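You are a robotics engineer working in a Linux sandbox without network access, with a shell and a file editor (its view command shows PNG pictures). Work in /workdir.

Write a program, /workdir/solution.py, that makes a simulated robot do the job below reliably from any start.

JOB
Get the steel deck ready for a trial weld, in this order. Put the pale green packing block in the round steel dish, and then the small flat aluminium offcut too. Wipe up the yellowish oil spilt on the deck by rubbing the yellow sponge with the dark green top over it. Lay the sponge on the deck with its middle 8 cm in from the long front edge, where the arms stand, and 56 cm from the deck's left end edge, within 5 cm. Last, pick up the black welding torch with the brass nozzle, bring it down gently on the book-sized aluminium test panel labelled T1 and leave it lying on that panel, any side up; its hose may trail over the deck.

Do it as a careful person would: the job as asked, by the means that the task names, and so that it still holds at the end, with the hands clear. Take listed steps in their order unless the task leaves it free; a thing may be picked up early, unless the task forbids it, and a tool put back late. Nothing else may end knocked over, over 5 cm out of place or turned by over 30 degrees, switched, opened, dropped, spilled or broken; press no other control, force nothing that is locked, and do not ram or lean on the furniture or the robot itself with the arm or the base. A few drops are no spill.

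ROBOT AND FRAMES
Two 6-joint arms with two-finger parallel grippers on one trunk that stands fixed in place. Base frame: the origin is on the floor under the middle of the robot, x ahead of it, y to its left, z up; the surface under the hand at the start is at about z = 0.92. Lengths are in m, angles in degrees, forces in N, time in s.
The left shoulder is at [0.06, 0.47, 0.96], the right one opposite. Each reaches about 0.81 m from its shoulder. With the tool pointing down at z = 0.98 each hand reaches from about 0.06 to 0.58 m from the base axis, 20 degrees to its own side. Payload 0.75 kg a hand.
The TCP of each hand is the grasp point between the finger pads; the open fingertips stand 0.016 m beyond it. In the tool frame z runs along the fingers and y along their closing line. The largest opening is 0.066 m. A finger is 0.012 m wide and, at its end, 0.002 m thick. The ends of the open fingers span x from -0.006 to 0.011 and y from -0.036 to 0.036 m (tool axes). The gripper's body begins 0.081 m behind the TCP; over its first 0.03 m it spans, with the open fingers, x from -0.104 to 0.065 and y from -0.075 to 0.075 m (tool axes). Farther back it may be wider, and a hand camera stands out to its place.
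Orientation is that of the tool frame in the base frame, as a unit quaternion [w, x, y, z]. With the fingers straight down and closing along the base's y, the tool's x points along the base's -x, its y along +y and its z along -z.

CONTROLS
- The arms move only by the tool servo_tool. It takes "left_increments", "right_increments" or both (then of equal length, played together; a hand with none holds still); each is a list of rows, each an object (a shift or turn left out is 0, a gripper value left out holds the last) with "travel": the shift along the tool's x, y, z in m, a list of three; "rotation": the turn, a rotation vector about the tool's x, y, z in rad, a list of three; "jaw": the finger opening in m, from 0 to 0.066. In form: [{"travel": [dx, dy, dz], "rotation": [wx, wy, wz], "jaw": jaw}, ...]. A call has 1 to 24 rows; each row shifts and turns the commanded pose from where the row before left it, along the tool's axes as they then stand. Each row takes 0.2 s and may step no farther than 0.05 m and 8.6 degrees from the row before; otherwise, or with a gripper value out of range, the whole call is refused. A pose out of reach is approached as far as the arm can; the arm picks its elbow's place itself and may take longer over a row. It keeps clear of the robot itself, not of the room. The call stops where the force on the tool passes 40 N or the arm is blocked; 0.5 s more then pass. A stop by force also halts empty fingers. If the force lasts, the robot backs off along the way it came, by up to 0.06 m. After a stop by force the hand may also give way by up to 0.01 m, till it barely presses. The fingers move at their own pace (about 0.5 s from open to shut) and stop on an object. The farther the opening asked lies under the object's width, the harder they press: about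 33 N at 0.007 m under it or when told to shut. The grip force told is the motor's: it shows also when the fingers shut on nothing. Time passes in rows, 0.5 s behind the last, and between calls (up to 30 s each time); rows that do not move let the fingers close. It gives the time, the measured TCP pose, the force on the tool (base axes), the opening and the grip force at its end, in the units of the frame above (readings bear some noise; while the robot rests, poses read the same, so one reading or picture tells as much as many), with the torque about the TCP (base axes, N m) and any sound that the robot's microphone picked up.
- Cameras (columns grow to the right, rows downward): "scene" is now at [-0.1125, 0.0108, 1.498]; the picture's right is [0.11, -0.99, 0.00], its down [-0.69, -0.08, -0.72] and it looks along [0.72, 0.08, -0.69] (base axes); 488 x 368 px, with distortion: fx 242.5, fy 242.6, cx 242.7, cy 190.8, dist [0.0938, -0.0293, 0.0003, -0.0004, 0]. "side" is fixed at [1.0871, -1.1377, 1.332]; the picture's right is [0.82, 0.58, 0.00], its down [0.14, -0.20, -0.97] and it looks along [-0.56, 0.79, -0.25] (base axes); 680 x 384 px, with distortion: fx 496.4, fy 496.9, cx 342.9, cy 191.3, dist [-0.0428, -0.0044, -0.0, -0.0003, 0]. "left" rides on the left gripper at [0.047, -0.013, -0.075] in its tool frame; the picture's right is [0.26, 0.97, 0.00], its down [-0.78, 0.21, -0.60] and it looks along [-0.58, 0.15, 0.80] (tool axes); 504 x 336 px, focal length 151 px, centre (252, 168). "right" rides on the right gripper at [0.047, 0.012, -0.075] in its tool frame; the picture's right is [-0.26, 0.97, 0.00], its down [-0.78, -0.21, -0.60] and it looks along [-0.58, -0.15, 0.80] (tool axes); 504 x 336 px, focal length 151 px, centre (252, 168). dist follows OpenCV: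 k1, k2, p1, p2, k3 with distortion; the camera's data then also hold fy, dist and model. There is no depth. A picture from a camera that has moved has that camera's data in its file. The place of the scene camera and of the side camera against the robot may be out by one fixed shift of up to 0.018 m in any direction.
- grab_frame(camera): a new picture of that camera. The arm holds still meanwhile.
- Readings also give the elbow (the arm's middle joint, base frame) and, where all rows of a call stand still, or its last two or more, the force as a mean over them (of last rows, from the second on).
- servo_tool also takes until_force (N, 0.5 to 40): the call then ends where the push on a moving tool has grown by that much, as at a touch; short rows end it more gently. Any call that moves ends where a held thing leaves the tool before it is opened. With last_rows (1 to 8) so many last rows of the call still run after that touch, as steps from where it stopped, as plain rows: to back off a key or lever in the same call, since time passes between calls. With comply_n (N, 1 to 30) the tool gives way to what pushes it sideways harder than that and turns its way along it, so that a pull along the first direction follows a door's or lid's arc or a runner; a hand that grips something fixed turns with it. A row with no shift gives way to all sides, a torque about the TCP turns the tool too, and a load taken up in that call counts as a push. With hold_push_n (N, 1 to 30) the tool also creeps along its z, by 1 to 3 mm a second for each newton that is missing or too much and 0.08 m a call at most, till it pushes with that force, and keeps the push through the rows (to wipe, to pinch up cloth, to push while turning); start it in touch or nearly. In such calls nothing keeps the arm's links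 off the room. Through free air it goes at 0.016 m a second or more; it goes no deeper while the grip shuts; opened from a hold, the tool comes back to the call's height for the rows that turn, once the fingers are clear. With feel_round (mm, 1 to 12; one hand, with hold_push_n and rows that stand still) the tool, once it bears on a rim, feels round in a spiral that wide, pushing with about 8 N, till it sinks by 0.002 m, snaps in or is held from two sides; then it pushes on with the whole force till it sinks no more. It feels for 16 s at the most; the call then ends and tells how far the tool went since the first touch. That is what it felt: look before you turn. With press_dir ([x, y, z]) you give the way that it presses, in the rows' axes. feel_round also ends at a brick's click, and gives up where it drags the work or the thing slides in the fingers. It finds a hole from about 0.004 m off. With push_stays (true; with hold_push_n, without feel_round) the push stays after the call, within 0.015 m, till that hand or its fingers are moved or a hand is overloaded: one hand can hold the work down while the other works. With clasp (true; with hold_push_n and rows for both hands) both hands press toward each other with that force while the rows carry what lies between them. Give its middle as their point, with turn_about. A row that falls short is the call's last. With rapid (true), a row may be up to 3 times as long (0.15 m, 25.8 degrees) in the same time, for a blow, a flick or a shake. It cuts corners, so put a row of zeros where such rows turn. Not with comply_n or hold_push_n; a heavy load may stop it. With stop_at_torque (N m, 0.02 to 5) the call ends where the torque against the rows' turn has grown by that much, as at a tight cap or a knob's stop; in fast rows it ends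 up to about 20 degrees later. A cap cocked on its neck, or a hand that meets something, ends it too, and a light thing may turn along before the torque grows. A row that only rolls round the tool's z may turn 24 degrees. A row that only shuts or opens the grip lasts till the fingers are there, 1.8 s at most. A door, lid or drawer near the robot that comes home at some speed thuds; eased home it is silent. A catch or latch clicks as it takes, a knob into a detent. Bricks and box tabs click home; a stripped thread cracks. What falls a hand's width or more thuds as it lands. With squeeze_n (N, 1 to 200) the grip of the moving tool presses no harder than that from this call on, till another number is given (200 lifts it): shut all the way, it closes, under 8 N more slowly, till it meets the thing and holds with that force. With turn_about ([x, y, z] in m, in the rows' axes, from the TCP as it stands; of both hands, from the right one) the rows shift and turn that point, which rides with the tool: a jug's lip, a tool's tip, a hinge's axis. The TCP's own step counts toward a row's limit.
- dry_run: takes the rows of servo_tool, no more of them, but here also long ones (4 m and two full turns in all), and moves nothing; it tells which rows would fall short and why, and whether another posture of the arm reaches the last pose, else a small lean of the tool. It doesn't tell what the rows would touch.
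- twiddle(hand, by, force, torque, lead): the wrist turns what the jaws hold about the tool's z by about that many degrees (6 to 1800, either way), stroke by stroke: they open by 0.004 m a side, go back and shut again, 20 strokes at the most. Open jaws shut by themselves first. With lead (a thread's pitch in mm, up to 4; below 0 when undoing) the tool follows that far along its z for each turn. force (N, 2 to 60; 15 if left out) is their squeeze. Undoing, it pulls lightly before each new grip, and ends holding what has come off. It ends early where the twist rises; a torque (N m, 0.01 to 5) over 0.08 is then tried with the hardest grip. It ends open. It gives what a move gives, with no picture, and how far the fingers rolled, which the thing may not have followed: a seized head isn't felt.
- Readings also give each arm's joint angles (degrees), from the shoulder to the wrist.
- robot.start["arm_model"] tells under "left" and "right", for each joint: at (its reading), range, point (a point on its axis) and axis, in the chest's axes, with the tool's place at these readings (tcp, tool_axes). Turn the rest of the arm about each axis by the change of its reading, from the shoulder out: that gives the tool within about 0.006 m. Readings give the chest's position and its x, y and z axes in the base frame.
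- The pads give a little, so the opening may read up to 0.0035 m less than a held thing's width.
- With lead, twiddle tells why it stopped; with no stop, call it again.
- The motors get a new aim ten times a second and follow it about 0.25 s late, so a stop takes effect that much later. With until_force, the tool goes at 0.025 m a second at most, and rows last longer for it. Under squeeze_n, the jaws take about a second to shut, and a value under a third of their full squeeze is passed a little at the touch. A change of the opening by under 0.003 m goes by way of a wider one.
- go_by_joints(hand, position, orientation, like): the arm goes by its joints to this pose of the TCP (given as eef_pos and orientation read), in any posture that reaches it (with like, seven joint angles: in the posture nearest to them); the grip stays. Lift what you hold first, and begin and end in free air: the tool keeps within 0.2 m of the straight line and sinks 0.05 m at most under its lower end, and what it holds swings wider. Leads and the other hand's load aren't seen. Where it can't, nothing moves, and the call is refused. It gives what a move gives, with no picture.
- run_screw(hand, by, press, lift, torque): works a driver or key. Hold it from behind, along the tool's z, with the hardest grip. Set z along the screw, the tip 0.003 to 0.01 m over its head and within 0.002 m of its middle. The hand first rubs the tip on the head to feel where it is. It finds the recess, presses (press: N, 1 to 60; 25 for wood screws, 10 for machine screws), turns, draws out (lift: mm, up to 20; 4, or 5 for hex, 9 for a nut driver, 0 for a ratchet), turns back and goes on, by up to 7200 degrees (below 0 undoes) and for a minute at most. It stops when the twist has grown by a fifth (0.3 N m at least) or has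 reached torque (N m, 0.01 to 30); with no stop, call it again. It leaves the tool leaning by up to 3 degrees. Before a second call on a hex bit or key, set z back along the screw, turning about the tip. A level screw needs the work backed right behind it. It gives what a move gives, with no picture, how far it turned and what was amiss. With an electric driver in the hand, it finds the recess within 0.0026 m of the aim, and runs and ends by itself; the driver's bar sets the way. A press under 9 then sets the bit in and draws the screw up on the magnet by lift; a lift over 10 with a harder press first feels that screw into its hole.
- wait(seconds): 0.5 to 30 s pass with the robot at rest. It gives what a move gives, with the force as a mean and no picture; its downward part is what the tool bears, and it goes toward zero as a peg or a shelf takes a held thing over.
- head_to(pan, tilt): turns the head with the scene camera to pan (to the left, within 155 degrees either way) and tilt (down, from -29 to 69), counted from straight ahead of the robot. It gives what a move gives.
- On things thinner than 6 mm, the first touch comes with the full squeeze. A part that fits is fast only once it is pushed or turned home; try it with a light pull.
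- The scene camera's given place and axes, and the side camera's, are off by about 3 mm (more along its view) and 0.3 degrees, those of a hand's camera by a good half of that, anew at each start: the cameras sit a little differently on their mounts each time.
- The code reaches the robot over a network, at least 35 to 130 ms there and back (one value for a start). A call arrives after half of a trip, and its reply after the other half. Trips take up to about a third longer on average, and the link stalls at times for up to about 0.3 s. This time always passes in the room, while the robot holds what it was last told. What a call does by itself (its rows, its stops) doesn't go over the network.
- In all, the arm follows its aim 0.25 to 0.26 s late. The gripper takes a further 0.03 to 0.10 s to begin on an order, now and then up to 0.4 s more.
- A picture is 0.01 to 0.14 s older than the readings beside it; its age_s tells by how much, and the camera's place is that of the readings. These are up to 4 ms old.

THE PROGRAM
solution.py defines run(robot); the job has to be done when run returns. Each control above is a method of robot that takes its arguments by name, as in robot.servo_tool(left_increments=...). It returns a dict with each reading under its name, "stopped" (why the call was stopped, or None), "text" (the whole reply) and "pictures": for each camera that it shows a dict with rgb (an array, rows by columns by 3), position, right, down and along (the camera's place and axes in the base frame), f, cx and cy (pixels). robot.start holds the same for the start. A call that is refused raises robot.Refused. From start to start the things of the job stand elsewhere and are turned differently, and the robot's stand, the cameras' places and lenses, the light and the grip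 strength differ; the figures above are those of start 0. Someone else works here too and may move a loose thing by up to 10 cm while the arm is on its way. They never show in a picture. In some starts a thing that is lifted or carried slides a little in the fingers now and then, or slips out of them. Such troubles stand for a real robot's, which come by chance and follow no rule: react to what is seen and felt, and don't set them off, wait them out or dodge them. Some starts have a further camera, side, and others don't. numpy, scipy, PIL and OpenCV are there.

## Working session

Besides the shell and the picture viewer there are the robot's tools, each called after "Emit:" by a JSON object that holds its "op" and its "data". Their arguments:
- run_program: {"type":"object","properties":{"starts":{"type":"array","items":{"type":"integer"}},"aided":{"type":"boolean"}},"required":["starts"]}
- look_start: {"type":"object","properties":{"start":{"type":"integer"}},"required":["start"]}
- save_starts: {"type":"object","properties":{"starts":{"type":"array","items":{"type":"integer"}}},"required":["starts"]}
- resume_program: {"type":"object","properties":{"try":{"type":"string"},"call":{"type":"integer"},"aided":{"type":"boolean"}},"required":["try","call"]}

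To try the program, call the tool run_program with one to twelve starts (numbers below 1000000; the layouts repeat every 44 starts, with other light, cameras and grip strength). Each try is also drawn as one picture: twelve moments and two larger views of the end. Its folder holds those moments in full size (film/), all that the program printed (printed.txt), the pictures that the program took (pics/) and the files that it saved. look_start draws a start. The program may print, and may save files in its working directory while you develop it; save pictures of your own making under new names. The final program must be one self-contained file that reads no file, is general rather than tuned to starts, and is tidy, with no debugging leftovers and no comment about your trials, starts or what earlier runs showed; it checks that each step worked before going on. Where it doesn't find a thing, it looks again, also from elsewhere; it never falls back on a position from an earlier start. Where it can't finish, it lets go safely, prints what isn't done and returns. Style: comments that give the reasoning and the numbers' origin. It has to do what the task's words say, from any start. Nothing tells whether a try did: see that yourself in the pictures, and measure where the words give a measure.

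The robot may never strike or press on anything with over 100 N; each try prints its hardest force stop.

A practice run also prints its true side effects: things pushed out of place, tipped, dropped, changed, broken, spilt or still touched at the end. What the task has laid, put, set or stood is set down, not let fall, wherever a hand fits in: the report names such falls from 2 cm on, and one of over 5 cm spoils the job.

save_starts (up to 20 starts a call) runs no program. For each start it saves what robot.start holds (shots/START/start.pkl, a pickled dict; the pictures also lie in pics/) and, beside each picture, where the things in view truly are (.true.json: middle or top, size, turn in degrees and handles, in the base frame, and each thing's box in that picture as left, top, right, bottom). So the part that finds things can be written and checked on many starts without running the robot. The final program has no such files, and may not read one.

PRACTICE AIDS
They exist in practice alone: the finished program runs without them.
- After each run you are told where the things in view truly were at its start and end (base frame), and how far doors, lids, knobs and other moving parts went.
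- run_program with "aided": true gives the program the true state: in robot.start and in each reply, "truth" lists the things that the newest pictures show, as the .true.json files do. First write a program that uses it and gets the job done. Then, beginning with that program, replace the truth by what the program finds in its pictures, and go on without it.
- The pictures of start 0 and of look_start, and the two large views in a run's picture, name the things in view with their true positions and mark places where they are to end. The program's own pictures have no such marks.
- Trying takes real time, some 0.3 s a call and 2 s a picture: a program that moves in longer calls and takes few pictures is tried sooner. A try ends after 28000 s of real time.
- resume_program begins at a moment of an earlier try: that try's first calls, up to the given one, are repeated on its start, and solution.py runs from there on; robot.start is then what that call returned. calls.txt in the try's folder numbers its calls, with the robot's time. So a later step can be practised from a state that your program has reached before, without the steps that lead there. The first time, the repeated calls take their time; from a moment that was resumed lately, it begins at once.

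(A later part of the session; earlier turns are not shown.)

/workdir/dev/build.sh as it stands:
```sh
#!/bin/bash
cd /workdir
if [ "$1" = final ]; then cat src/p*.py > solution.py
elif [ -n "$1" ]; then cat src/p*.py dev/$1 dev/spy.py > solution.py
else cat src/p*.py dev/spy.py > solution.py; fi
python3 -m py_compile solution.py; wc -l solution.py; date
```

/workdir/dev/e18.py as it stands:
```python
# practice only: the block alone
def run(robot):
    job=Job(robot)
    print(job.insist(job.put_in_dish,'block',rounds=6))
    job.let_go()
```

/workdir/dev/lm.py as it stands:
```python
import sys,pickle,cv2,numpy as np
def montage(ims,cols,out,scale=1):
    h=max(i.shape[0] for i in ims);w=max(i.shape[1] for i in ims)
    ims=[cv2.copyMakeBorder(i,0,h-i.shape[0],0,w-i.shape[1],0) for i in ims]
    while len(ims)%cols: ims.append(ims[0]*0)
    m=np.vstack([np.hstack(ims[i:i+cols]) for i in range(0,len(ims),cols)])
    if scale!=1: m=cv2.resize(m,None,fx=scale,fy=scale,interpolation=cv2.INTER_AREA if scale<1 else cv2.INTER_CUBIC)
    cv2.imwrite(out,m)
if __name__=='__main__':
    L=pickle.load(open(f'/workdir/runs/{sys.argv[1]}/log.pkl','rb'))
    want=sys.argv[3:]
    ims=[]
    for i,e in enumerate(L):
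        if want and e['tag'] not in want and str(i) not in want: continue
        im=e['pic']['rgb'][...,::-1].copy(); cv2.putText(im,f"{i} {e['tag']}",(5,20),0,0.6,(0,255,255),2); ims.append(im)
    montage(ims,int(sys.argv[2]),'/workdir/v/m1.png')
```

View /workdir/v/m1.png

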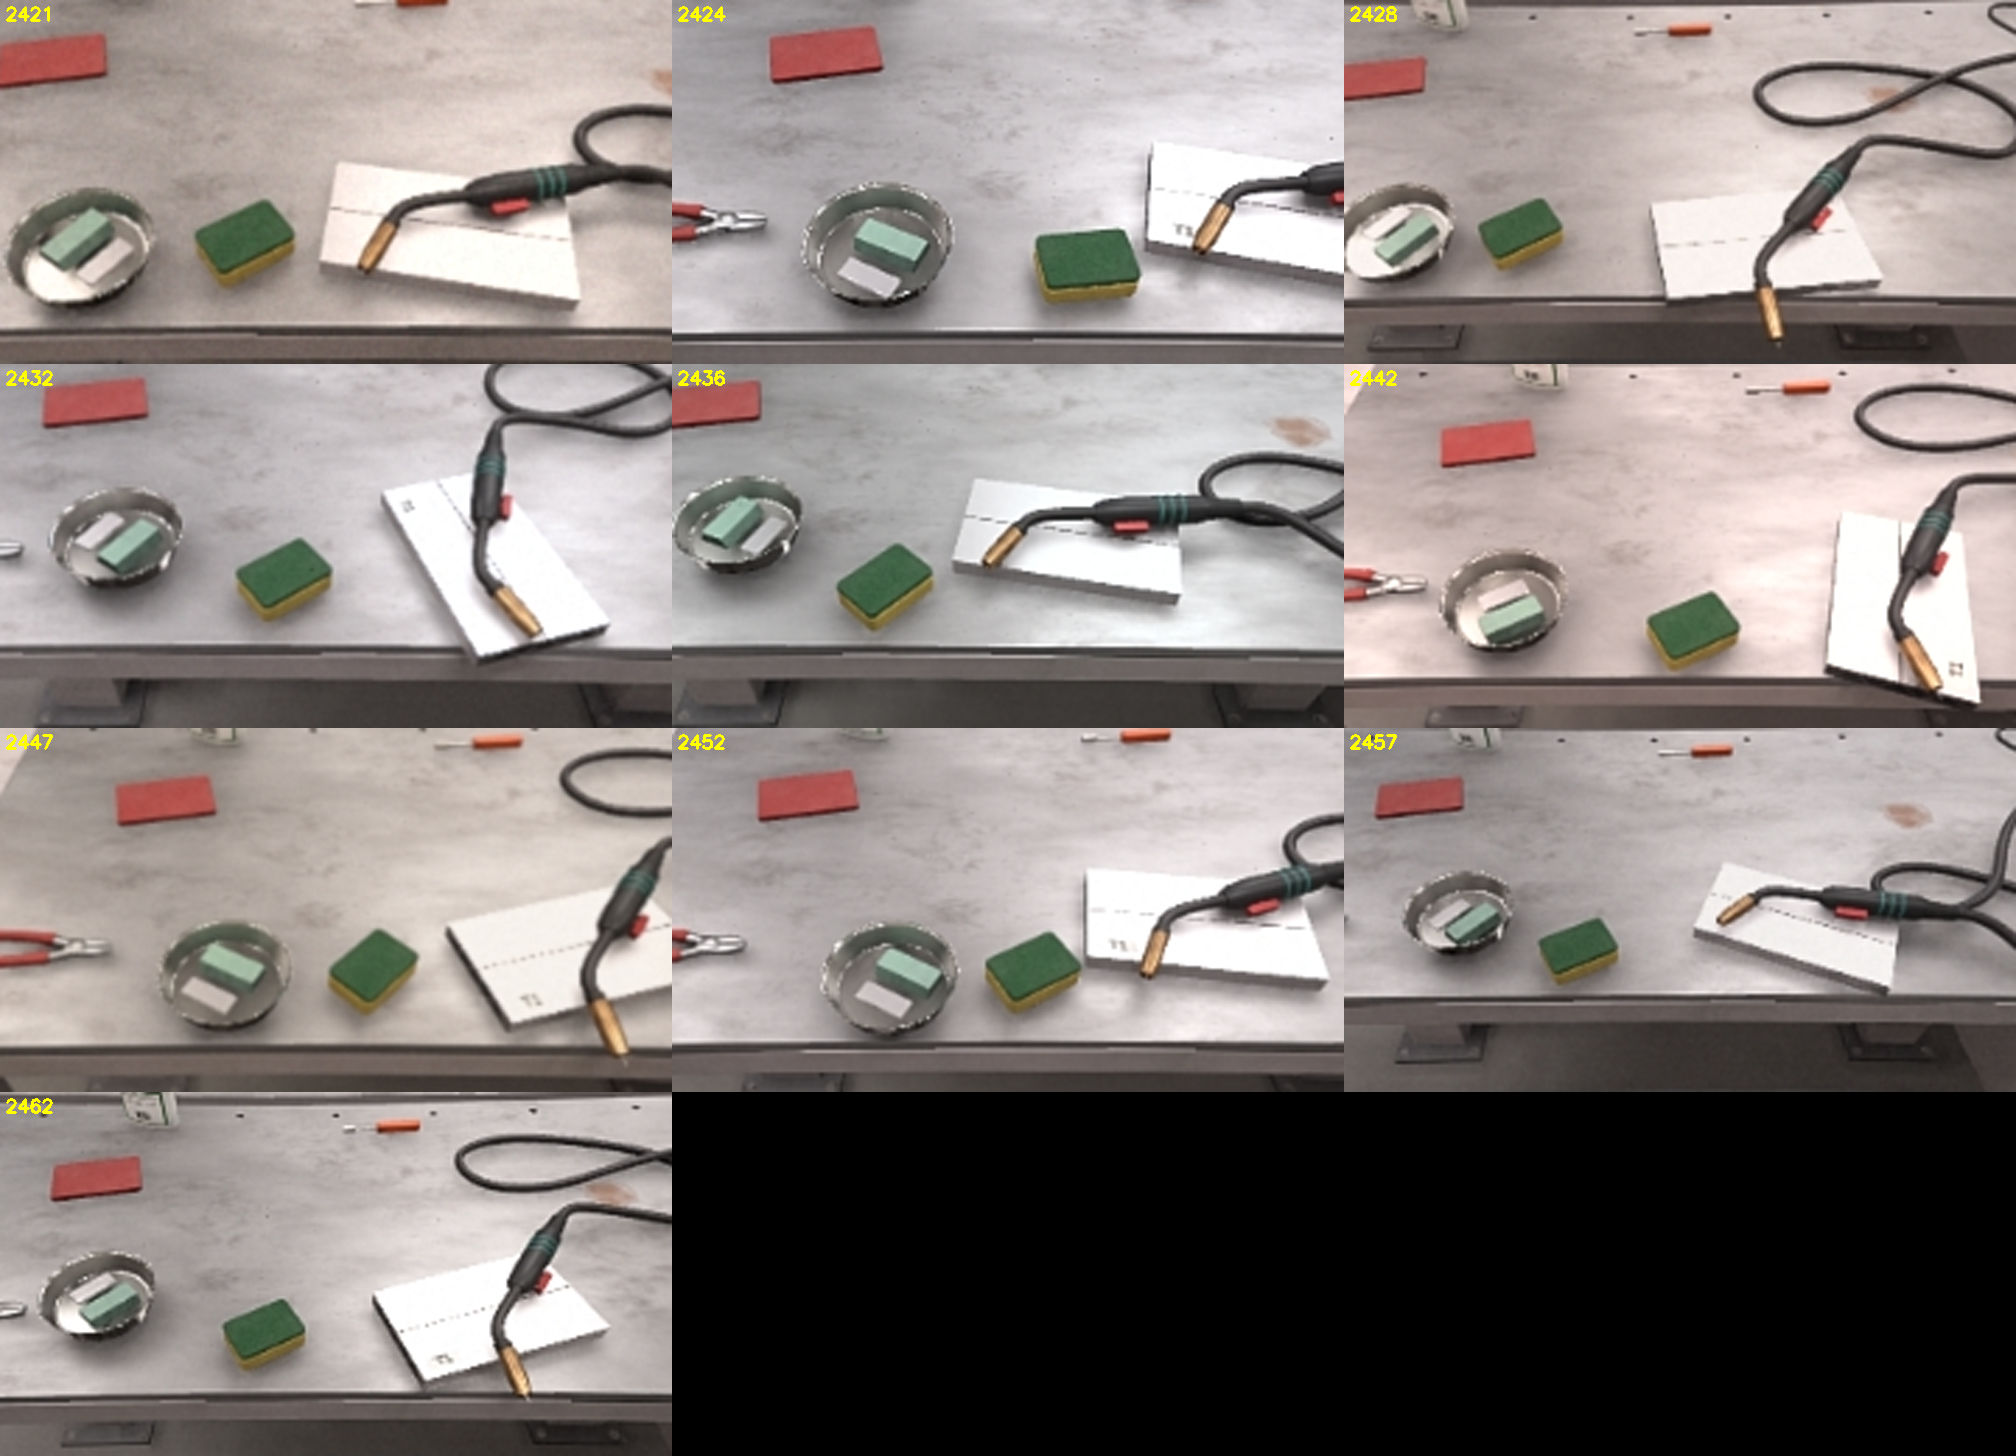

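Emit:
{"op": "run_program", "data": {"starts": [2423,2426,2430,2435,2437,2439,2443,2446,2448,2450,2453,2455]}}

```text
start 2423: the program ran to its end; ended at 549 s after 374 calls; force stops 0; side effects: none; picture: runs/041_start2423/film.png
truly, at the start (base frame, m): packing block middle [0.325, -0.389, 0.95], turned 20.0 degrees; steel parts dish middle [0.385, 0.108, 0.941], turned -166.0 degrees; aluminium offcut middle [0.429, -0.352, 0.945], turned 20.0 degrees; sponge middle [0.636, -0.002, 0.936]; steel deck top [0.62, -0.3, 0.92], turned -90.0 degrees; welding torch middle [0.691, -0.442, 0.938], turned -90.0 degrees; aluminium test panel middle [0.375, -0.35, 0.931], turned 20.0 degrees; pliers middle [0.392, 0.299, 0.928], turned -90.0 degrees; gas nozzle middle [0.591, -0.351, 0.93], turned -90.0 degrees; torch trigger middle [0.713, -0.452, 0.939], slid to -0.0 (shut 0.0, open 0.005)
truly, at the end (base frame, m): packing block middle [0.394, 0.101, 0.942], turned 61.0 degrees; steel parts dish middle [0.385, 0.107, 0.941], turned -166.0 degrees; aluminium offcut middle [0.355, 0.118, 0.937], turned 59.0 degrees; sponge middle [0.338, -0.104, 0.936]; steel deck top [0.62, -0.3, 0.92], turned -90.0 degrees; welding torch middle [0.375, -0.405, 0.952], turned -50.0 degrees; aluminium test panel middle [0.376, -0.351, 0.931], turned 20.0 degrees; gas nozzle middle [0.239, -0.397, 0.95], turned -51.0 degrees; torch trigger middle [0.398, -0.399, 0.954], slid to -0.0 (shut 0.0, open 0.005); pliers middle [0.392, 0.299, 0.928], turned -90.0 degrees
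truly, parts that move: torch trigger slides from 0 (shut) to 5 (open) mm: -0 at the start, -0 to -0 on the way, -0 at the end; spray bottle trigger turns from 0 (shut) to 20 (open) degrees: -0 at the start, -0 to -0 on the way, -0 at the end
All done.

start 2426: the program ran to its end; ended at 451 s after 313 calls; force stops 0; side effects: none; picture: runs/041_start2426/film.png
truly, at the start (base frame, m): packing block middle [0.379, -0.315, 0.95], turned 83.0 degrees; steel parts dish middle [0.291, 0.233, 0.941], turned -91.0 degrees; aluminium offcut middle [0.392, -0.206, 0.945], turned 83.0 degrees; sponge middle [0.469, 0.275, 0.936]; steel deck top [0.57, -0.15, 0.92], turned -90.0 degrees; welding torch middle [0.641, -0.292, 0.938], turned -90.0 degrees; aluminium test panel middle [0.366, -0.253, 0.931], turned 83.0 degrees; gas nozzle middle [0.54, -0.202, 0.93], turned -90.0 degrees; pliers middle [0.342, 0.449, 0.928], turned -90.0 degrees
truly, at the end (base frame, m): packing block middle [0.304, 0.242, 0.942], turned 138.0 degrees; steel parts dish middle [0.291, 0.233, 0.941], turned -90.0 degrees; aluminium offcut middle [0.27, 0.21, 0.937], turned 137.0 degrees; sponge middle [0.291, 0.033, 0.936]; steel deck top [0.57, -0.15, 0.92], turned -90.0 degrees; welding torch middle [0.355, -0.3, 0.955], turned -123.0 degrees; aluminium test panel middle [0.365, -0.253, 0.931], turned 84.0 degrees; pliers middle [0.342, 0.449, 0.928], turned -90.0 degrees; torch trigger middle [0.367, -0.32, 0.957], slid to -0.0 (shut 0.0, open 0.005); torch hose middle [0.481, -0.619, 0.94]; gas nozzle middle [0.322, -0.168, 0.954], turned -124.0 degrees
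truly, parts that move: torch trigger slides from 0 (shut) to 5 (open) mm: -0 at the start, -0 to -0 on the way, -0 at the end; spray bottle trigger turns from 0 (shut) to 20 (open) degrees: -0 at the start, -0 to -0 on the way, -0 at the end
All done.

start 2430: the program ran to its end; ended at 435 s after 300 calls; force stops 0; side effects: dish was pushed out of place; packing block was let fall 3 cm into its place; picture: runs/041_start2430/film.png
truly, at the start (base frame, m): packing block middle [0.369, -0.35, 0.95], turned -120.0 degrees; steel parts dish middle [0.309, 0.139, 0.941], turned 78.0 degrees; aluminium offcut middle [0.314, -0.445, 0.945], turned -120.0 degrees; sponge middle [0.517, 0.07, 0.936]; steel deck top [0.57, -0.25, 0.92], turned -90.0 degrees; welding torch middle [0.641, -0.392, 0.938], turned -90.0 degrees; aluminium test panel middle [0.356, -0.412, 0.931], turned -120.0 degrees; pliers middle [0.342, 0.349, 0.928], turned -90.0 degrees; gas nozzle middle [0.54, -0.302, 0.93], turned -90.0 degrees; scouring pad middle [0.66, 0.24, 0.925], turned -78.0 degrees; torch trigger middle [0.662, -0.403, 0.939], slid to -0.0 (shut 0.0, open 0.005)
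truly, at the end (base frame, m): packing block middle [0.332, 0.204, 0.942], turned -48.0 degrees; steel parts dish middle [0.331, 0.201, 0.941], turned 68.0 degrees; aluminium offcut middle [0.306, 0.172, 0.937], turned -45.0 degrees; sponge middle [0.283, -0.05, 0.936]; steel deck top [0.57, -0.25, 0.92], turned -90.0 degrees; welding torch middle [0.33, -0.45, 0.955], turned -141.0 degrees; aluminium test panel middle [0.355, -0.41, 0.931], turned -120.0 degrees; torch trigger middle [0.335, -0.473, 0.956], slid to -0.0 (shut 0.0, open 0.005); pliers middle [0.342, 0.349, 0.928], turned -89.0 degrees; gas nozzle middle [0.34, -0.314, 0.953], turned -142.0 degrees; torch hose middle [0.424, -0.749, 0.939]
truly, parts that move: torch trigger slides from 0 (shut) to 5 (open) mm: -0 at the start, -0 to -0 on the way, -0 at the end; spray bottle trigger turns from 0 (shut) to 20 (open) degrees: -0 at the start, -0 to -0 on the way, -0 at the end
Trying again: the left hand lost its grip
All done.

start 2435: the program ran to its end; ended at 508 s after 383 calls; force stops 0; side effects: none; picture: runs/041_start2435/film.png
truly, at the start (base frame, m): packing block middle [0.346, -0.174, 0.95], turned -92.0 degrees; steel parts dish middle [0.323, 0.204, 0.941], turned -116.0 degrees; aluminium offcut middle [0.343, -0.284, 0.945], turned -92.0 degrees; sponge middle [0.474, 0.278, 0.936]; steel deck top [0.57, -0.15, 0.92], turned -90.0 degrees; welding torch middle [0.641, -0.292, 0.938], turned -90.0 degrees; aluminium test panel middle [0.364, -0.234, 0.931], turned -92.0 degrees; gas nozzle middle [0.54, -0.202, 0.93], turned -90.0 degrees; pliers middle [0.342, 0.449, 0.928], turned -90.0 degrees
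truly, at the end (base frame, m): packing block middle [0.34, 0.215, 0.942], turned -43.0 degrees; steel parts dish middle [0.323, 0.204, 0.941], turned -116.0 degrees; aluminium offcut middle [0.309, 0.18, 0.937], turned -44.0 degrees; sponge middle [0.3, 0.028, 0.936]; steel deck top [0.57, -0.15, 0.92], turned -90.0 degrees; welding torch middle [0.358, -0.286, 0.953], turned -103.0 degrees; aluminium test panel middle [0.364, -0.233, 0.931], turned -91.0 degrees; pliers middle [0.342, 0.449, 0.928], turned -90.0 degrees; torch trigger middle [0.376, -0.301, 0.955], slid to -0.0 (shut 0.0, open 0.005); gas nozzle middle [0.283, -0.173, 0.951], turned -102.0 degrees; torch hose middle [0.559, -0.589, 0.938]
truly, parts that move: torch trigger slides from 0 (shut) to 5 (open) mm: -0 at the start, -0 to -0 on the way, -0 at the end; spray bottle trigger turns from 0 (shut) to 20 (open) degrees: -0 at the start, -0 to -0 on the way, -0 at the end
Trying again: the right hand lost its grip
All done.

start 2437: the program ran to its end; ended at 352 s after 255 calls; force stops 1, the hardest at 40 N; side effects: none; picture: runs/041_start2437/film.png
truly, at the start (base frame, m): packing block middle [0.403, -0.366, 0.95], turned 87.0 degrees; steel parts dish middle [0.313, 0.092, 0.941], turned 170.0 degrees; aluminium offcut middle [0.408, -0.256, 0.945], turned 87.0 degrees; sponge middle [0.526, 0.141, 0.936]; steel deck top [0.57, -0.3, 0.92], turned -90.0 degrees; welding torch middle [0.641, -0.442, 0.938], turned -90.0 degrees; aluminium test panel middle [0.386, -0.305, 0.931], turned 87.0 degrees; pliers middle [0.342, 0.299, 0.928], turned -90.0 degrees; gas nozzle middle [0.541, -0.351, 0.93], turned -90.0 degrees
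truly, at the end (base frame, m): packing block middle [0.327, 0.079, 0.942], turned 58.0 degrees; steel parts dish middle [0.313, 0.09, 0.941], turned 169.0 degrees; aluminium offcut middle [0.285, 0.107, 0.937], turned 56.0 degrees; sponge middle [0.289, -0.119, 0.936]; steel deck top [0.57, -0.3, 0.92], turned -90.0 degrees; welding torch middle [0.374, -0.357, 0.955], turned -116.0 degrees; aluminium test panel middle [0.38, -0.309, 0.931], turned 88.0 degrees; torch trigger middle [0.388, -0.376, 0.956], slid to -0.0 (shut 0.0, open 0.005); pliers middle [0.342, 0.299, 0.928], turned -90.0 degrees; gas nozzle middle [0.325, -0.231, 0.954], turned -117.0 degrees; torch hose middle [0.52, -0.725, 0.94]
truly, parts that move: torch trigger slides from 0 (shut) to 5 (open) mm: -0 at the start, -0 to -0 on the way, -0 at the end; spray bottle trigger turns from 0 (shut) to 20 (open) degrees: -0 at the start, -0 to -0 on the way, -0 at the end
All done.

start 2439: the program ran to its end; ended at 428 s after 284 calls; force stops 0; side effects: none; picture: runs/041_start2439/film.png
truly, at the start (base frame, m): packing block middle [0.404, -0.365, 0.95], turned 87.0 degrees; steel parts dish middle [0.294, 0.141, 0.941], turned -105.0 degrees; aluminium offcut middle [0.41, -0.255, 0.945], turned 87.0 degrees; sponge middle [0.461, 0.152, 0.936]; steel deck top [0.57, -0.2, 0.92], turned -90.0 degrees; welding torch middle [0.641, -0.342, 0.938], turned -90.0 degrees; aluminium test panel middle [0.387, -0.304, 0.931], turned 87.0 degrees; gas nozzle middle [0.54, -0.252, 0.93], turned -90.0 degrees; torch trigger middle [0.662, -0.353, 0.939], slid to -0.0 (shut 0.0, open 0.005); pliers middle [0.342, 0.399, 0.928], turned -90.0 degrees
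truly, at the end (base frame, m): packing block middle [0.315, 0.132, 0.942], turned 61.0 degrees; steel parts dish middle [0.294, 0.14, 0.941], turned -105.0 degrees; aluminium offcut middle [0.272, 0.153, 0.937], turned 58.0 degrees; sponge middle [0.29, -0.007, 0.936]; steel deck top [0.57, -0.2, 0.92], turned -90.0 degrees; welding torch middle [0.374, -0.35, 0.953], turned -108.0 degrees; aluminium test panel middle [0.389, -0.304, 0.931], turned 87.0 degrees; pliers middle [0.342, 0.399, 0.928], turned -90.0 degrees; torch trigger middle [0.39, -0.367, 0.955], slid to -0.0 (shut 0.0, open 0.005); gas nozzle middle [0.309, -0.231, 0.951], turned -110.0 degrees; torch hose middle [0.546, -0.651, 0.938]
truly, parts that move: torch trigger slides from 0 (shut) to 5 (open) mm: -0 at the start, -0 to -0 on the way, -0 at the end; spray bottle trigger turns from 0 (shut) to 20 (open) degrees: -0 at the start, -0 to -0 on the way, -0 at the end
All done.

start 2443: the program ran to its end; ended at 548 s after 395 calls; force stops 0; side effects: none; picture: runs/041_start2443/film.png
truly, at the start (base frame, m): packing block middle [0.306, -0.363, 0.95], turned -57.0 degrees; steel parts dish middle [0.291, 0.164, 0.941], turned 179.0 degrees; aluminium offcut middle [0.366, -0.455, 0.945], turned -57.0 degrees; sponge middle [0.511, 0.116, 0.936]; steel deck top [0.57, -0.25, 0.92], turned -90.0 degrees; welding torch middle [0.641, -0.392, 0.938], turned -90.0 degrees; aluminium test panel middle [0.356, -0.402, 0.931], turned -57.0 degrees; pliers middle [0.342, 0.349, 0.928], turned -90.0 degrees; gas nozzle middle [0.54, -0.302, 0.93], turned -90.0 degrees; torch trigger middle [0.662, -0.403, 0.939], slid to -0.0 (shut 0.0, open 0.005)
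truly, at the end (base frame, m): packing block middle [0.277, 0.146, 0.942], turned 118.0 degrees; steel parts dish middle [0.291, 0.164, 0.941], turned 179.0 degrees; aluminium offcut middle [0.313, 0.177, 0.937], turned 121.0 degrees; sponge middle [0.301, -0.073, 0.936]; steel deck top [0.57, -0.25, 0.92], turned -90.0 degrees; welding torch middle [0.368, -0.478, 0.951], turned -63.0 degrees; aluminium test panel middle [0.357, -0.402, 0.931], turned -57.0 degrees; gas nozzle middle [0.238, -0.439, 0.947], turned -66.0 degrees; torch trigger middle [0.392, -0.478, 0.954], slid to -0.0 (shut 0.0, open 0.005); pliers middle [0.342, 0.349, 0.928], turned -90.0 degrees
truly, parts that move: torch trigger slides from 0 (shut) to 5 (open) mm: -0 at the start, -0 to -0 on the way, -0 at the end; spray bottle trigger turns from 0 (shut) to 20 (open) degrees: -0 at the start, -0 to -0 on the way, -0 at the end
Trying again: the fingers have a poor hold of the sponge
Trying again: the fingers have a poor hold of the sponge
All done.

start 2446: the program ran to its end; ended at 496 s after 346 calls; force stops 0; side effects: packing block was let fall 3 cm into its place; picture: runs/041_start2446/film.png
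truly, at the start (base frame, m): packing block middle [0.328, -0.164, 0.95], turned -103.0 degrees; steel parts dish middle [0.296, 0.255, 0.941], turned -177.0 degrees; aluminium offcut middle [0.305, -0.271, 0.945], turned -103.0 degrees; sponge middle [0.433, 0.166, 0.936]; steel deck top [0.57, -0.15, 0.92], turned -90.0 degrees; welding torch middle [0.641, -0.292, 0.938], turned -90.0 degrees; aluminium test panel middle [0.335, -0.227, 0.931], turned -103.0 degrees; gas nozzle middle [0.541, -0.201, 0.93], turned -90.0 degrees; pliers middle [0.342, 0.449, 0.928], turned -90.0 degrees; torch trigger middle [0.663, -0.302, 0.939], slid to -0.0 (shut 0.0, open 0.005)
truly, at the end (base frame, m): packing block middle [0.276, 0.246, 0.942], turned -48.0 degrees; steel parts dish middle [0.297, 0.256, 0.941], turned -177.0 degrees; aluminium offcut middle [0.316, 0.267, 0.937], turned -46.0 degrees; sponge middle [0.29, 0.048, 0.936]; steel deck top [0.57, -0.15, 0.92], turned -90.0 degrees; welding torch middle [0.324, -0.285, 0.955], turned -123.0 degrees; aluminium test panel middle [0.338, -0.225, 0.931], turned -102.0 degrees; pliers middle [0.342, 0.449, 0.928], turned -90.0 degrees; torch trigger middle [0.336, -0.306, 0.956], slid to -0.0 (shut 0.0, open 0.005); torch hose middle [0.453, -0.62, 0.94]; gas nozzle middle [0.291, -0.154, 0.953], turned -123.0 degrees
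truly, parts that move: torch trigger slides from 0 (shut) to 5 (open) mm: -0 at the start, -0 to -0 on the way, -0 at the end; spray bottle trigger turns from 0 (shut) to 20 (open) degrees: -0 at the start, -0 to -0 on the way, -0 at the end
Trying again: the left hand lost its grip
All done.

start 2448: the program ran to its end; ended at 473 s after 350 calls; force stops 0; side effects: none; picture: runs/041_start2448/film.png
truly, at the start (base frame, m): packing block middle [0.264, -0.219, 0.95], turned -8.0 degrees; steel parts dish middle [0.325, 0.234, 0.941], turned -57.0 degrees; aluminium offcut middle [0.373, -0.235, 0.945], turned -8.0 degrees; sponge middle [0.503, 0.23, 0.936]; steel deck top [0.57, -0.15, 0.92], turned -90.0 degrees; welding torch middle [0.641, -0.292, 0.938], turned -90.0 degrees; aluminium test panel middle [0.326, -0.208, 0.931], turned -8.0 degrees; gas nozzle middle [0.54, -0.202, 0.93], turned -90.0 degrees; pliers middle [0.342, 0.449, 0.928], turned -90.0 degrees
truly, at the end (base frame, m): packing block middle [0.323, 0.238, 0.942], turned 144.0 degrees; steel parts dish middle [0.329, 0.239, 0.941], turned -57.0 degrees; aluminium offcut middle [0.355, 0.268, 0.937], turned 142.0 degrees; sponge middle [0.294, 0.053, 0.936]; steel deck top [0.57, -0.15, 0.92], turned -90.0 degrees; welding torch middle [0.347, -0.251, 0.955], turned -76.0 degrees; aluminium test panel middle [0.326, -0.208, 0.931], turned -8.0 degrees; pliers middle [0.342, 0.449, 0.928], turned -90.0 degrees; torch trigger middle [0.371, -0.256, 0.956], slid to -0.0 (shut 0.0, open 0.005); gas nozzle middle [0.228, -0.186, 0.954], turned -79.0 degrees
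truly, parts that move: torch trigger slides from 0 (shut) to 5 (open) mm: -0 at the start, -0 to -0 on the way, -0 at the end; spray bottle trigger turns from 0 (shut) to 20 (open) degrees: -0 at the start, -0 to -0 on the way, -0 at the end
Trying again: the right hand lost its grip
All done.

start 2450: the program ran to its end; ended at 358 s after 265 calls; force stops 0; side effects: none; picture: runs/041_start2450/film.png
truly, at the start (base frame, m): packing block middle [0.414, -0.48, 0.95], turned 93.0 degrees; steel parts dish middle [0.343, 0.053, 0.941], turned 97.0 degrees; aluminium offcut middle [0.408, -0.37, 0.945], turned 93.0 degrees; sponge middle [0.505, 0.099, 0.936]; steel deck top [0.57, -0.3, 0.92], turned -90.0 degrees; welding torch middle [0.641, -0.442, 0.938], turned -90.0 degrees; aluminium test panel middle [0.391, -0.421, 0.931], turned 93.0 degrees; pliers middle [0.342, 0.299, 0.928], turned -90.0 degrees; gas nozzle middle [0.54, -0.352, 0.93], turned -90.0 degrees; torch trigger middle [0.662, -0.453, 0.939], slid to -0.0 (shut 0.0, open 0.005); scouring pad middle [0.66, 0.19, 0.925], turned -78.0 degrees
truly, at the end (base frame, m): packing block middle [0.323, 0.062, 0.942], turned -105.0 degrees; steel parts dish middle [0.336, 0.059, 0.941], turned 93.0 degrees; aluminium offcut middle [0.368, 0.051, 0.937], turned 74.0 degrees; sponge middle [0.296, -0.111, 0.936]; steel deck top [0.57, -0.3, 0.92], turned -90.0 degrees; welding torch middle [0.376, -0.495, 0.951], turned -84.0 degrees; aluminium test panel middle [0.389, -0.421, 0.931], turned 93.0 degrees; gas nozzle middle [0.269, -0.412, 0.944], turned -87.0 degrees; torch trigger middle [0.398, -0.504, 0.954], slid to -0.0 (shut 0.0, open 0.005); pliers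 middle [0.342, 0.299, 0.928], turned -90.0 degrees
truly, parts that move: torch trigger slides from 0 (shut) to 5 (open) mm: -0 at the start, -0 to -0 on the way, -0 at the end; spray bottle trigger turns from 0 (shut) to 20 (open) degrees: -0 at the start, -0 to -0 on the way, -0 at the end
All done.

start 2453: the program ran to its end; ended at 510 s after 366 calls; force stops 0; side effects: none; picture: runs/041_start2453/film.png
truly, at the start (base frame, m): packing block middle [0.282, -0.132, 0.95], turned -99.0 degrees; steel parts dish middle [0.325, 0.216, 0.941], turned 87.0 degrees; aluminium offcut middle [0.264, -0.24, 0.945], turned -99.0 degrees; sponge middle [0.483, 0.161, 0.936]; steel deck top [0.57, -0.15, 0.92], turned -90.0 degrees; welding torch middle [0.641, -0.292, 0.938], turned -90.0 degrees; aluminium test panel middle [0.292, -0.194, 0.931], turned -99.0 degrees; gas nozzle middle [0.541, -0.201, 0.93], turned -90.0 degrees; pliers middle [0.342, 0.449, 0.928], turned -90.0 degrees; torch trigger middle [0.663, -0.302, 0.939], slid to -0.0 (shut 0.0, open 0.005)
truly, at the end (base frame, m): packing block middle [0.341, 0.227, 0.942], turned -41.0 degrees; steel parts dish middle [0.325, 0.216, 0.941], turned 88.0 degrees; aluminium offcut middle [0.31, 0.197, 0.937], turned -42.0 degrees; sponge middle [0.296, 0.037, 0.936]; steel deck top [0.57, -0.15, 0.92], turned -90.0 degrees; welding torch middle [0.283, -0.248, 0.955], turned -122.0 degrees; aluminium test panel middle [0.294, -0.194, 0.931], turned -99.0 degrees; pliers middle [0.342, 0.449, 0.928], turned -90.0 degrees; torch trigger middle [0.295, -0.269, 0.956], slid to -0.0 (shut 0.0, open 0.005); torch hose middle [0.44, -0.607, 0.94]; gas nozzle middle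 [0.248, -0.117, 0.954], turned -123.0 degrees
truly, parts that move: torch trigger slides from 0 (shut) to 5 (open) mm: -0 at the start, -0 to -0 on the way, -0 at the end; spray bottle trigger turns from 0 (shut) to 20 (open) degrees: -0 at the start, -0 to -0 on the way, -0 at the end
All done.

start 2455: the program ran to its end; ended at 482 s after 342 calls; force stops 0; side effects: none; picture: runs/041_start2455/film.png
truly, at the start (base frame, m): packing block middle [0.318, -0.122, 0.95], turned -82.0 degrees; steel parts dish middle [0.311, 0.2, 0.941], turned 103.0 degrees; aluminium offcut middle [0.333, -0.231, 0.945], turned -82.0 degrees; sponge middle [0.606, 0.187, 0.936]; steel deck top [0.57, -0.15, 0.92], turned -90.0 degrees; welding torch middle [0.641, -0.292, 0.938], turned -90.0 degrees; aluminium test panel middle [0.346, -0.179, 0.931], turned -82.0 degrees; gas nozzle middle [0.54, -0.202, 0.93], turned -90.0 degrees; pliers middle [0.342, 0.449, 0.928], turned -90.0 degrees; torch trigger middle [0.662, -0.303, 0.939], slid to -0.0 (shut 0.0, open 0.005)
truly, at the end (base frame, m): packing block middle [0.327, 0.209, 0.942], turned -44.0 degrees; steel parts dish middle [0.311, 0.2, 0.941], turned 104.0 degrees; aluminium offcut middle [0.294, 0.172, 0.937], turned -43.0 degrees; sponge middle [0.291, 0.04, 0.936]; steel deck top [0.57, -0.15, 0.92], turned -90.0 degrees; welding torch middle [0.339, -0.244, 0.954], turned -102.0 degrees; aluminium test panel middle [0.346, -0.179, 0.931], turned -82.0 degrees; pliers middle [0.342, 0.449, 0.928], turned -90.0 degrees; torch trigger middle [0.358, -0.259, 0.955], slid to -0.0 (shut 0.0, open 0.005); torch hose middle [0.553, -0.577, 0.938]; gas nozzle middle [0.261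, -0.133, 0.952], turned -104.0 degrees
truly, parts that move: torch trigger slides from 0 (shut) to 5 (open) mm: -0 at the start, -0 to -0 on the way, -0 at the end; spray bottle trigger turns from 0 (shut) to 20 (open) degrees: -0 at the start, -0 to -0 on the way, -0 at the end
Trying again: the left hand lost its grip
All done.
```

```bash
cd /workdir; ls runs/041_start2430/ runs/041_start2430/pics | grep -v json | tr '\n' ' '; echo; ls runs/041_start2446/pics | grep -v json | tr '\n' ' '; echo; grep -n -v servo_tool runs/041_start2430/calls.txt | head -50 | tr '\n' ';'; echo; grep -n -v servo_tool runs/041_start2446/calls.txt | head -50 | tr '\n' ';'; cat dev/pm.py
```

```text
runs/041_start2430/: calls.txt film film.png pics printed.txt solution.py  runs/041_start2430/pics: 000_left.png 000_right.png 000_scene.png 000_side.png 007_scene.png 009_scene.png 013_right.png 015_right.png 049_scene.png 053_left.png 056_left.png 077_left.png 089_scene.png 092_scene.png 096_right.png 100_right.png 103_right.png 135_scene.png 139_left.png 142_left.png 157_left.png 173_left.png 178_scene.png 181_right.png 186_right.png 234_scene.png 257_scene.png 259_scene.png 262_right.png 267_right.png 299_scene.png 302_right.png 304_right.png 337_scene.png 
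000_left.png 000_right.png 000_scene.png 000_side.png 007_scene.png 009_scene.png 013_right.png 015_right.png 049_scene.png 053_left.png 056_left.png 085_scene.png 088_scene.png 092_right.png 096_right.png 099_right.png 131_scene.png 135_left.png 139_left.png 154_left.png 170_left.png 175_scene.png 178_left.png 183_left.png 235_scene.png 266_scene.png 268_scene.png 271_right.png 273_right.png 306_scene.png 309_right.png 314_right.png 316_right.png 350_scene.png 353_right.png 355_right.png 385_scene.png 
2:2 2.2 s go_by_joints;4:4 4.8 s go_by_joints;5:5 6.0 s head_to;6:6 6.1 s grab_frame;7:7 7.7 s head_to;8:8 7.8 s grab_frame;11:11 17.0 s grab_frame;13:13 18.7 s grab_frame;39:39 53.1 s go_by_joints;40:40 54.2 s head_to;41:41 54.3 s grab_frame;44:44 64.8 s grab_frame;47:47 67.4 s grab_frame;64:64 88.0 s grab_frame;72:72 98.6 s go_by_joints;73:73 99.7 s head_to;74:74 99.8 s grab_frame;75:75 105.2 s head_to;76:76 105.3 s grab_frame;79:79 111.4 s grab_frame;82:82 125.1 s grab_frame;84:84 133.7 s grab_frame;110:110 174.3 s go_by_joints;111:111 175.4 s head_to;112:112 175.5 s grab_frame;115:115 185.2 s grab_frame;118:118 194.5 s grab_frame;131:131 216.7 s grab_frame;146:146 231.6 s grab_frame;149:149 237.7 s go_by_joints;150:150 238.8 s head_to;151:151 238.9 s grab_frame;154:154 250.0 s grab_frame;158:158 258.3 s grab_frame;169:169 272.5 s wait;202:202 315.6 s grab_frame;222:222 341.2 s go_by_joints;223:223 342.3 s head_to;224:224 342.4 s grab_frame;225:225 346.9 s head_to;226:226 347.0 s grab_frame;229:229 354.1 s grab_frame;234:234 357.8 s grab_frame;262:262 388.7 s go_by_joints;263:263 389.8 s head_to;264:264 389.9 s grab_frame;267:267 396.6 s grab_frame;269:269 397.8 s grab_frame;298:298 433.7 s go_by_joints;299:299 434.8 s head_to;
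2:2 3.5 s go_by_joints;4:4 6.6 s go_by_joints;5:5 7.8 s head_to;6:6 8.0 s grab_frame;7:7 9.7 s head_to;8:8 9.8 s grab_frame;11:11 18.6 s grab_frame;13:13 20.3 s grab_frame;39:39 53.8 s go_by_joints;40:40 55.0 s head_to;41:41 55.1 s grab_frame;44:44 64.1 s grab_frame;47:47 66.7 s grab_frame;68:68 95.4 s go_by_joints;69:69 96.6 s head_to;70:70 96.7 s grab_frame;71:71 102.0 s head_to;72:72 102.1 s grab_frame;75:75 109.2 s grab_frame;78:78 121.8 s grab_frame;80:80 130.4 s grab_frame;106:106 171.2 s go_by_joints;107:107 172.3 s head_to;108:108 172.4 s grab_frame;111:111 182.1 s grab_frame;114:114 191.7 s grab_frame;127:127 215.5 s grab_frame;142:142 230.2 s grab_frame;145:145 235.9 s go_by_joints;146:146 237.1 s head_to;147:147 237.2 s grab_frame;150:150 248.8 s grab_frame;154:154 255.1 s grab_frame;166:166 270.4 s wait;168:168 273.0 s wait;170:170 275.7 s wait;202:202 321.1 s grab_frame;230:230 354.6 s go_by_joints;231:231 355.7 s head_to;232:232 355.9 s grab_frame;233:233 361.0 s head_to;234:234 361.2 s grab_frame;237:237 369.3 s grab_frame;239:239 370.9 s grab_frame;268:268 404.6 s go_by_joints;269:269 405.7 s head_to;270:270 405.9 s grab_frame;273:273 413.6 s grab_frame;278:278 417.9 s grab_frame;280:280 419.2 s grab_frame;# pm.py COLS run:a,b,c  -> montage of the run's own pictures by number prefix
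import sys,cv2,glob
from lm import montage
ims=[]
for a in sys.argv[2:]:
    r,i=a.split(':')
    for k in i.split(','):
        f=glob.glob(f'/workdir/runs/{r}/pics/{int(k):03d}_*.png')[0]
        im=cv2.imread(f)
        if 'scene' in f: im=cv2.resize(im[90:270,110:380],(504,336),interpolation=cv2.INTER_CUBIC)
        cv2.putText(im,f"{r[-6:]} {f.split('/')[-1]}",(5,20),0,0.6,(0,255,255),2);ims.append(im)
montage(ims,int(sys.argv[1]),'/workdir/v/m1.png')
```

View /workdir/runs/041_start2430/film.png

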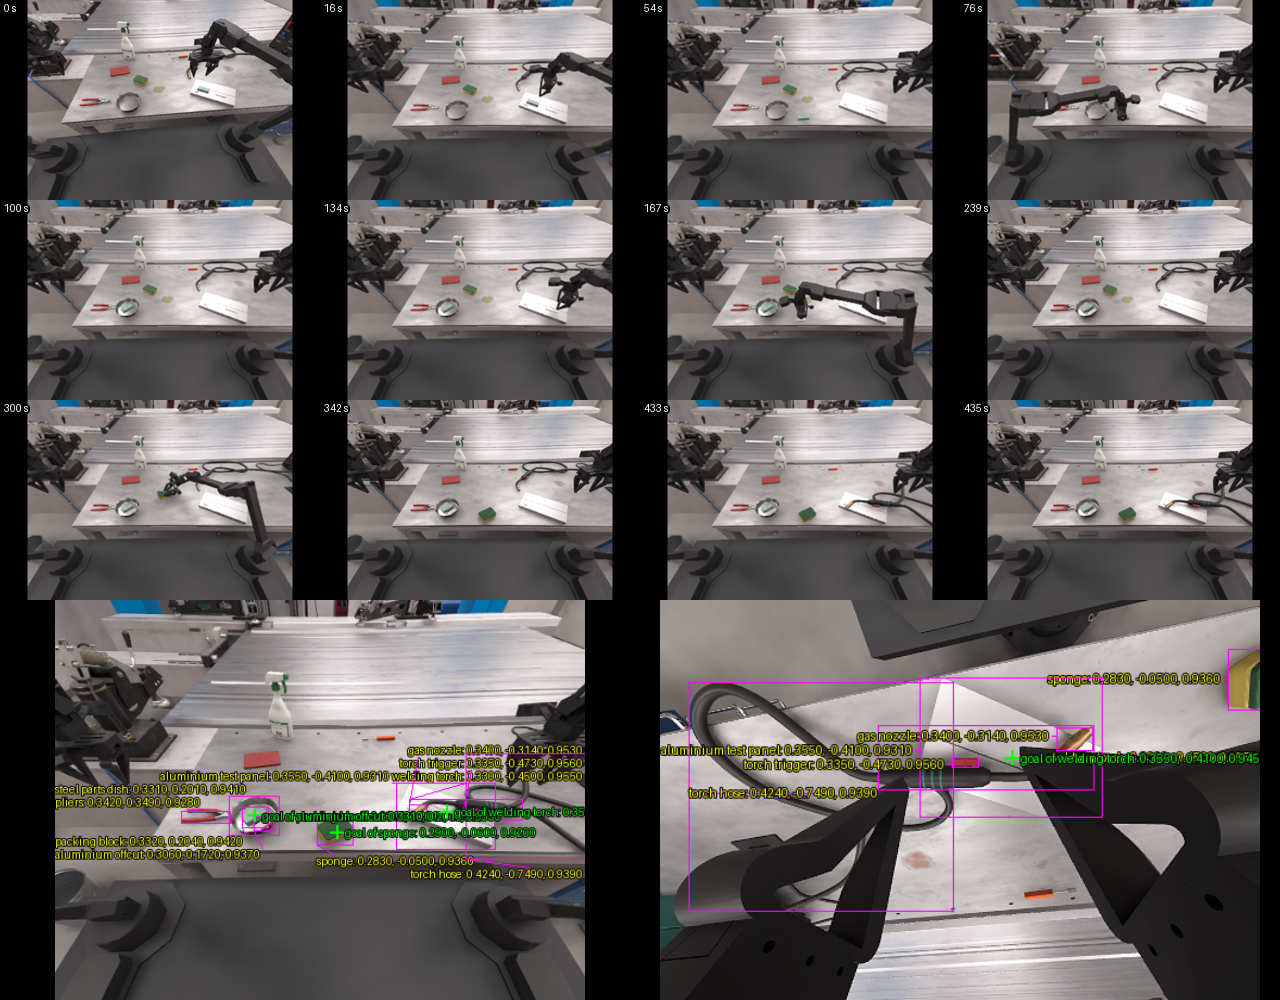

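```bash
cd /workdir/dev; python3 pm.py 3 041_start2430:49,53,56,77,89 041_start2446:49,53,56,85; cd ..; sed -n 44,72p runs/041_start2430/calls.txt | tr '\n' ';'; echo; sed -n 44,68p runs/041_start2446/calls.txt | tr '\n' ';'; cat runs/041_start2430/pics/077_left.json; dev/build.sh e18.py
```

```text
44 64.8 s grab_frame;45 66.5 s servo_tool;46 67.3 s servo_tool;47 67.4 s grab_frame;48 70.0 s servo_tool;49 70.8 s servo_tool;50 71.6 s servo_tool;51 72.4 s servo_tool;52 73.2 s servo_tool;53 74.1 s servo_tool;54 74.9 s servo_tool;55 75.7 s servo_tool;56 76.5 s servo_tool;57 78.7 s servo_tool;58 79.5 s servo_tool;59 81.5 s servo_tool;60 82.7 s servo_tool;61 84.1 s servo_tool;62 85.5 s servo_tool;63 87.9 s servo_tool;64 88.0 s grab_frame;65 90.0 s servo_tool;66 91.0 s servo_tool;67 92.6 s servo_tool;68 93.7 s servo_tool;69 94.7 s servo_tool;70 95.7 s servo_tool;71 97.7 s servo_tool;72 98.6 s go_by_joints;
44 64.1 s grab_frame;45 65.7 s servo_tool;46 66.5 s servo_tool;47 66.7 s grab_frame;48 68.3 s servo_tool;49 69.2 s servo_tool;50 70.0 s servo_tool;51 70.9 s servo_tool;52 71.8 s servo_tool;53 72.6 s servo_tool;54 73.5 s servo_tool;55 75.7 s servo_tool;56 76.6 s servo_tool;57 79.1 s servo_tool;58 80.4 s servo_tool;59 82.5 s servo_tool;60 84.1 s servo_tool;61 86.4 s servo_tool;62 87.9 s servo_tool;63 89.6 s servo_tool;64 90.4 s servo_tool;65 91.5 s servo_tool;66 92.7 s servo_tool;67 94.6 s servo_tool;68 95.4 s go_by_joints;{"position": [0.2457, 0.1914, 1.0638], "right": [0.7123, 0.701, -0.0359], "down": [0.519, -0.4916, 0.6992], "along": [0.4725, -0.5167, -0.714], "f": 150.8, "cx": 252.0, "cy": 168.0, "age_s": 0.044}1943 solution.py
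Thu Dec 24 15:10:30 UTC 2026
```

View /workdir/v/m1.png

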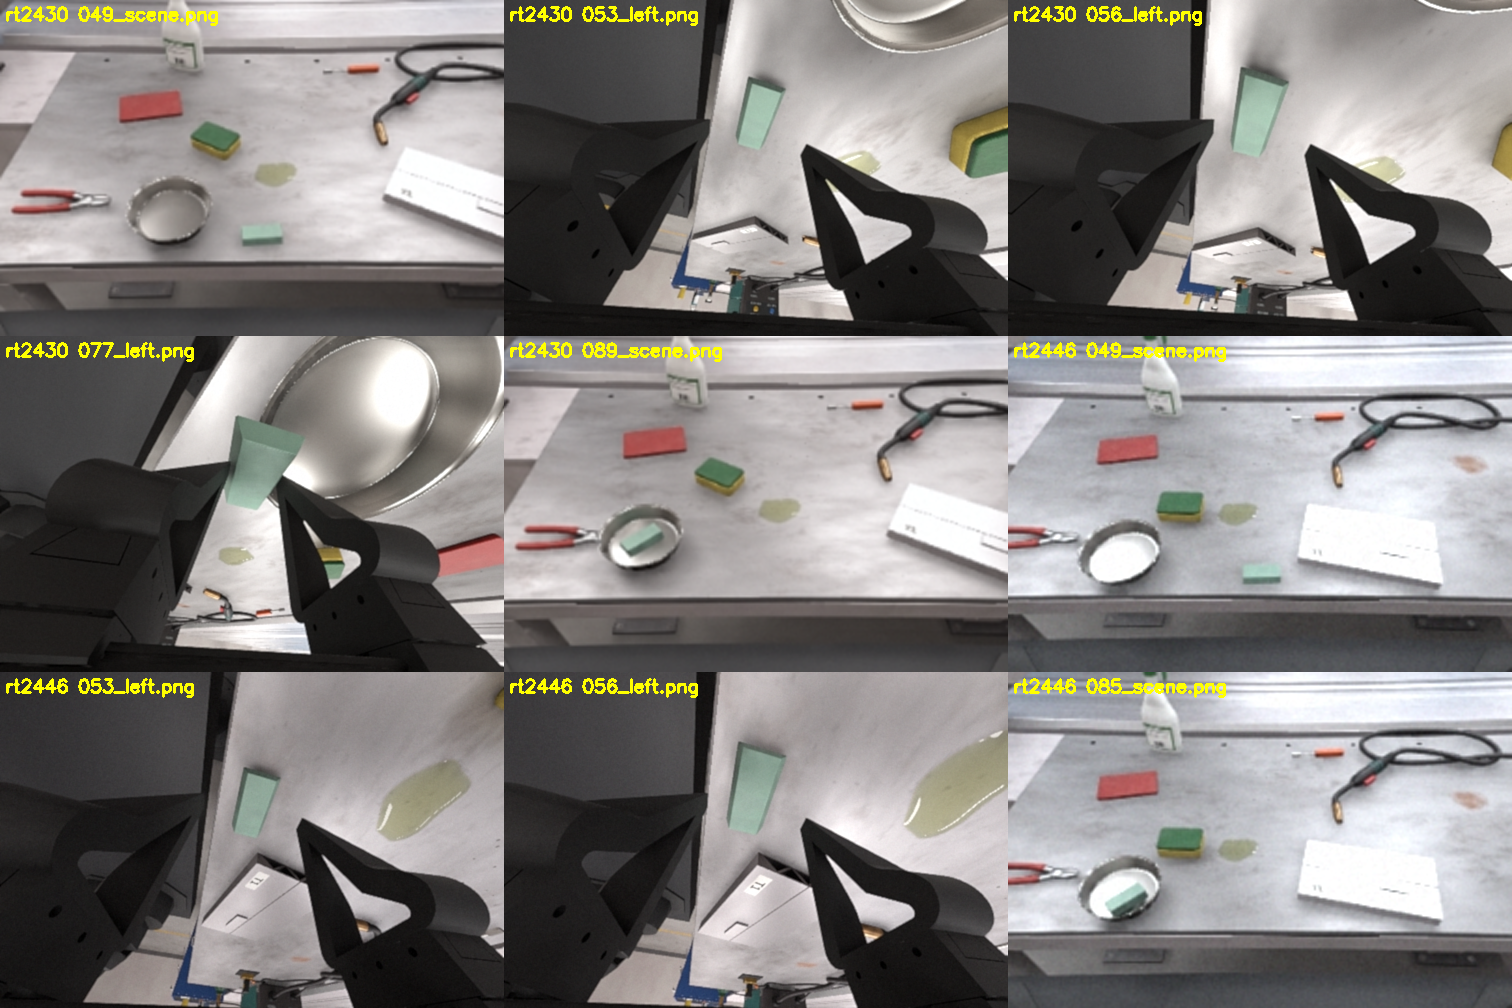

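Emit:
{"op": "resume_program", "data": {"try": "041_start2430", "call": 39}}

```text
start 2430: the program ran to its end; ended at 102 s after 39 calls; force stops 0; side effects: sponge was laid on the spill, not wiped over it; packing block was let fall 4 cm into its place; picture: runs/042_start2430/film.png
truly, at the start (base frame, m): packing block middle [0.369, -0.35, 0.95], turned -120.0 degrees; steel parts dish middle [0.309, 0.139, 0.941], turned 78.0 degrees; aluminium offcut middle [0.314, -0.445, 0.945], turned -120.0 degrees; sponge middle [0.517, 0.07, 0.936]; steel deck top [0.57, -0.25, 0.92], turned -90.0 degrees; welding torch middle [0.641, -0.392, 0.938], turned -90.0 degrees; aluminium test panel middle [0.356, -0.412, 0.931], turned -120.0 degrees; pliers middle [0.342, 0.349, 0.928], turned -90.0 degrees; gas nozzle middle [0.54, -0.302, 0.93], turned -90.0 degrees; scouring pad middle [0.66, 0.24, 0.925], turned -78.0 degrees; torch trigger middle [0.662, -0.403, 0.939], slid to -0.0 (shut 0.0, open 0.005)
truly, at the end (base frame, m): packing block middle [0.296, 0.129, 0.942], turned -34.0 degrees; steel parts dish middle [0.309, 0.139, 0.941], turned 78.0 degrees; aluminium offcut middle [0.313, -0.445, 0.945], turned -120.0 degrees; sponge middle [0.517, 0.07, 0.936]; steel deck top [0.57, -0.25, 0.92], turned -90.0 degrees; welding torch middle [0.641, -0.392, 0.938], turned -90.0 degrees; aluminium test panel middle [0.356, -0.412, 0.931], turned -120.0 degrees; pliers middle [0.342, 0.349, 0.928], turned -90.0 degrees; gas nozzle middle [0.54, -0.302, 0.93], turned -90.0 degrees; torch trigger middle [0.662, -0.403, 0.939], slid to -0.0 (shut 0.0, open 0.005)
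truly, parts that move: torch trigger slides from 0 (shut) to 5 (open) mm: -0 at the start, -0 to -0 on the way, -0 at the end
Trying again: the left hand lost its grip
True
```

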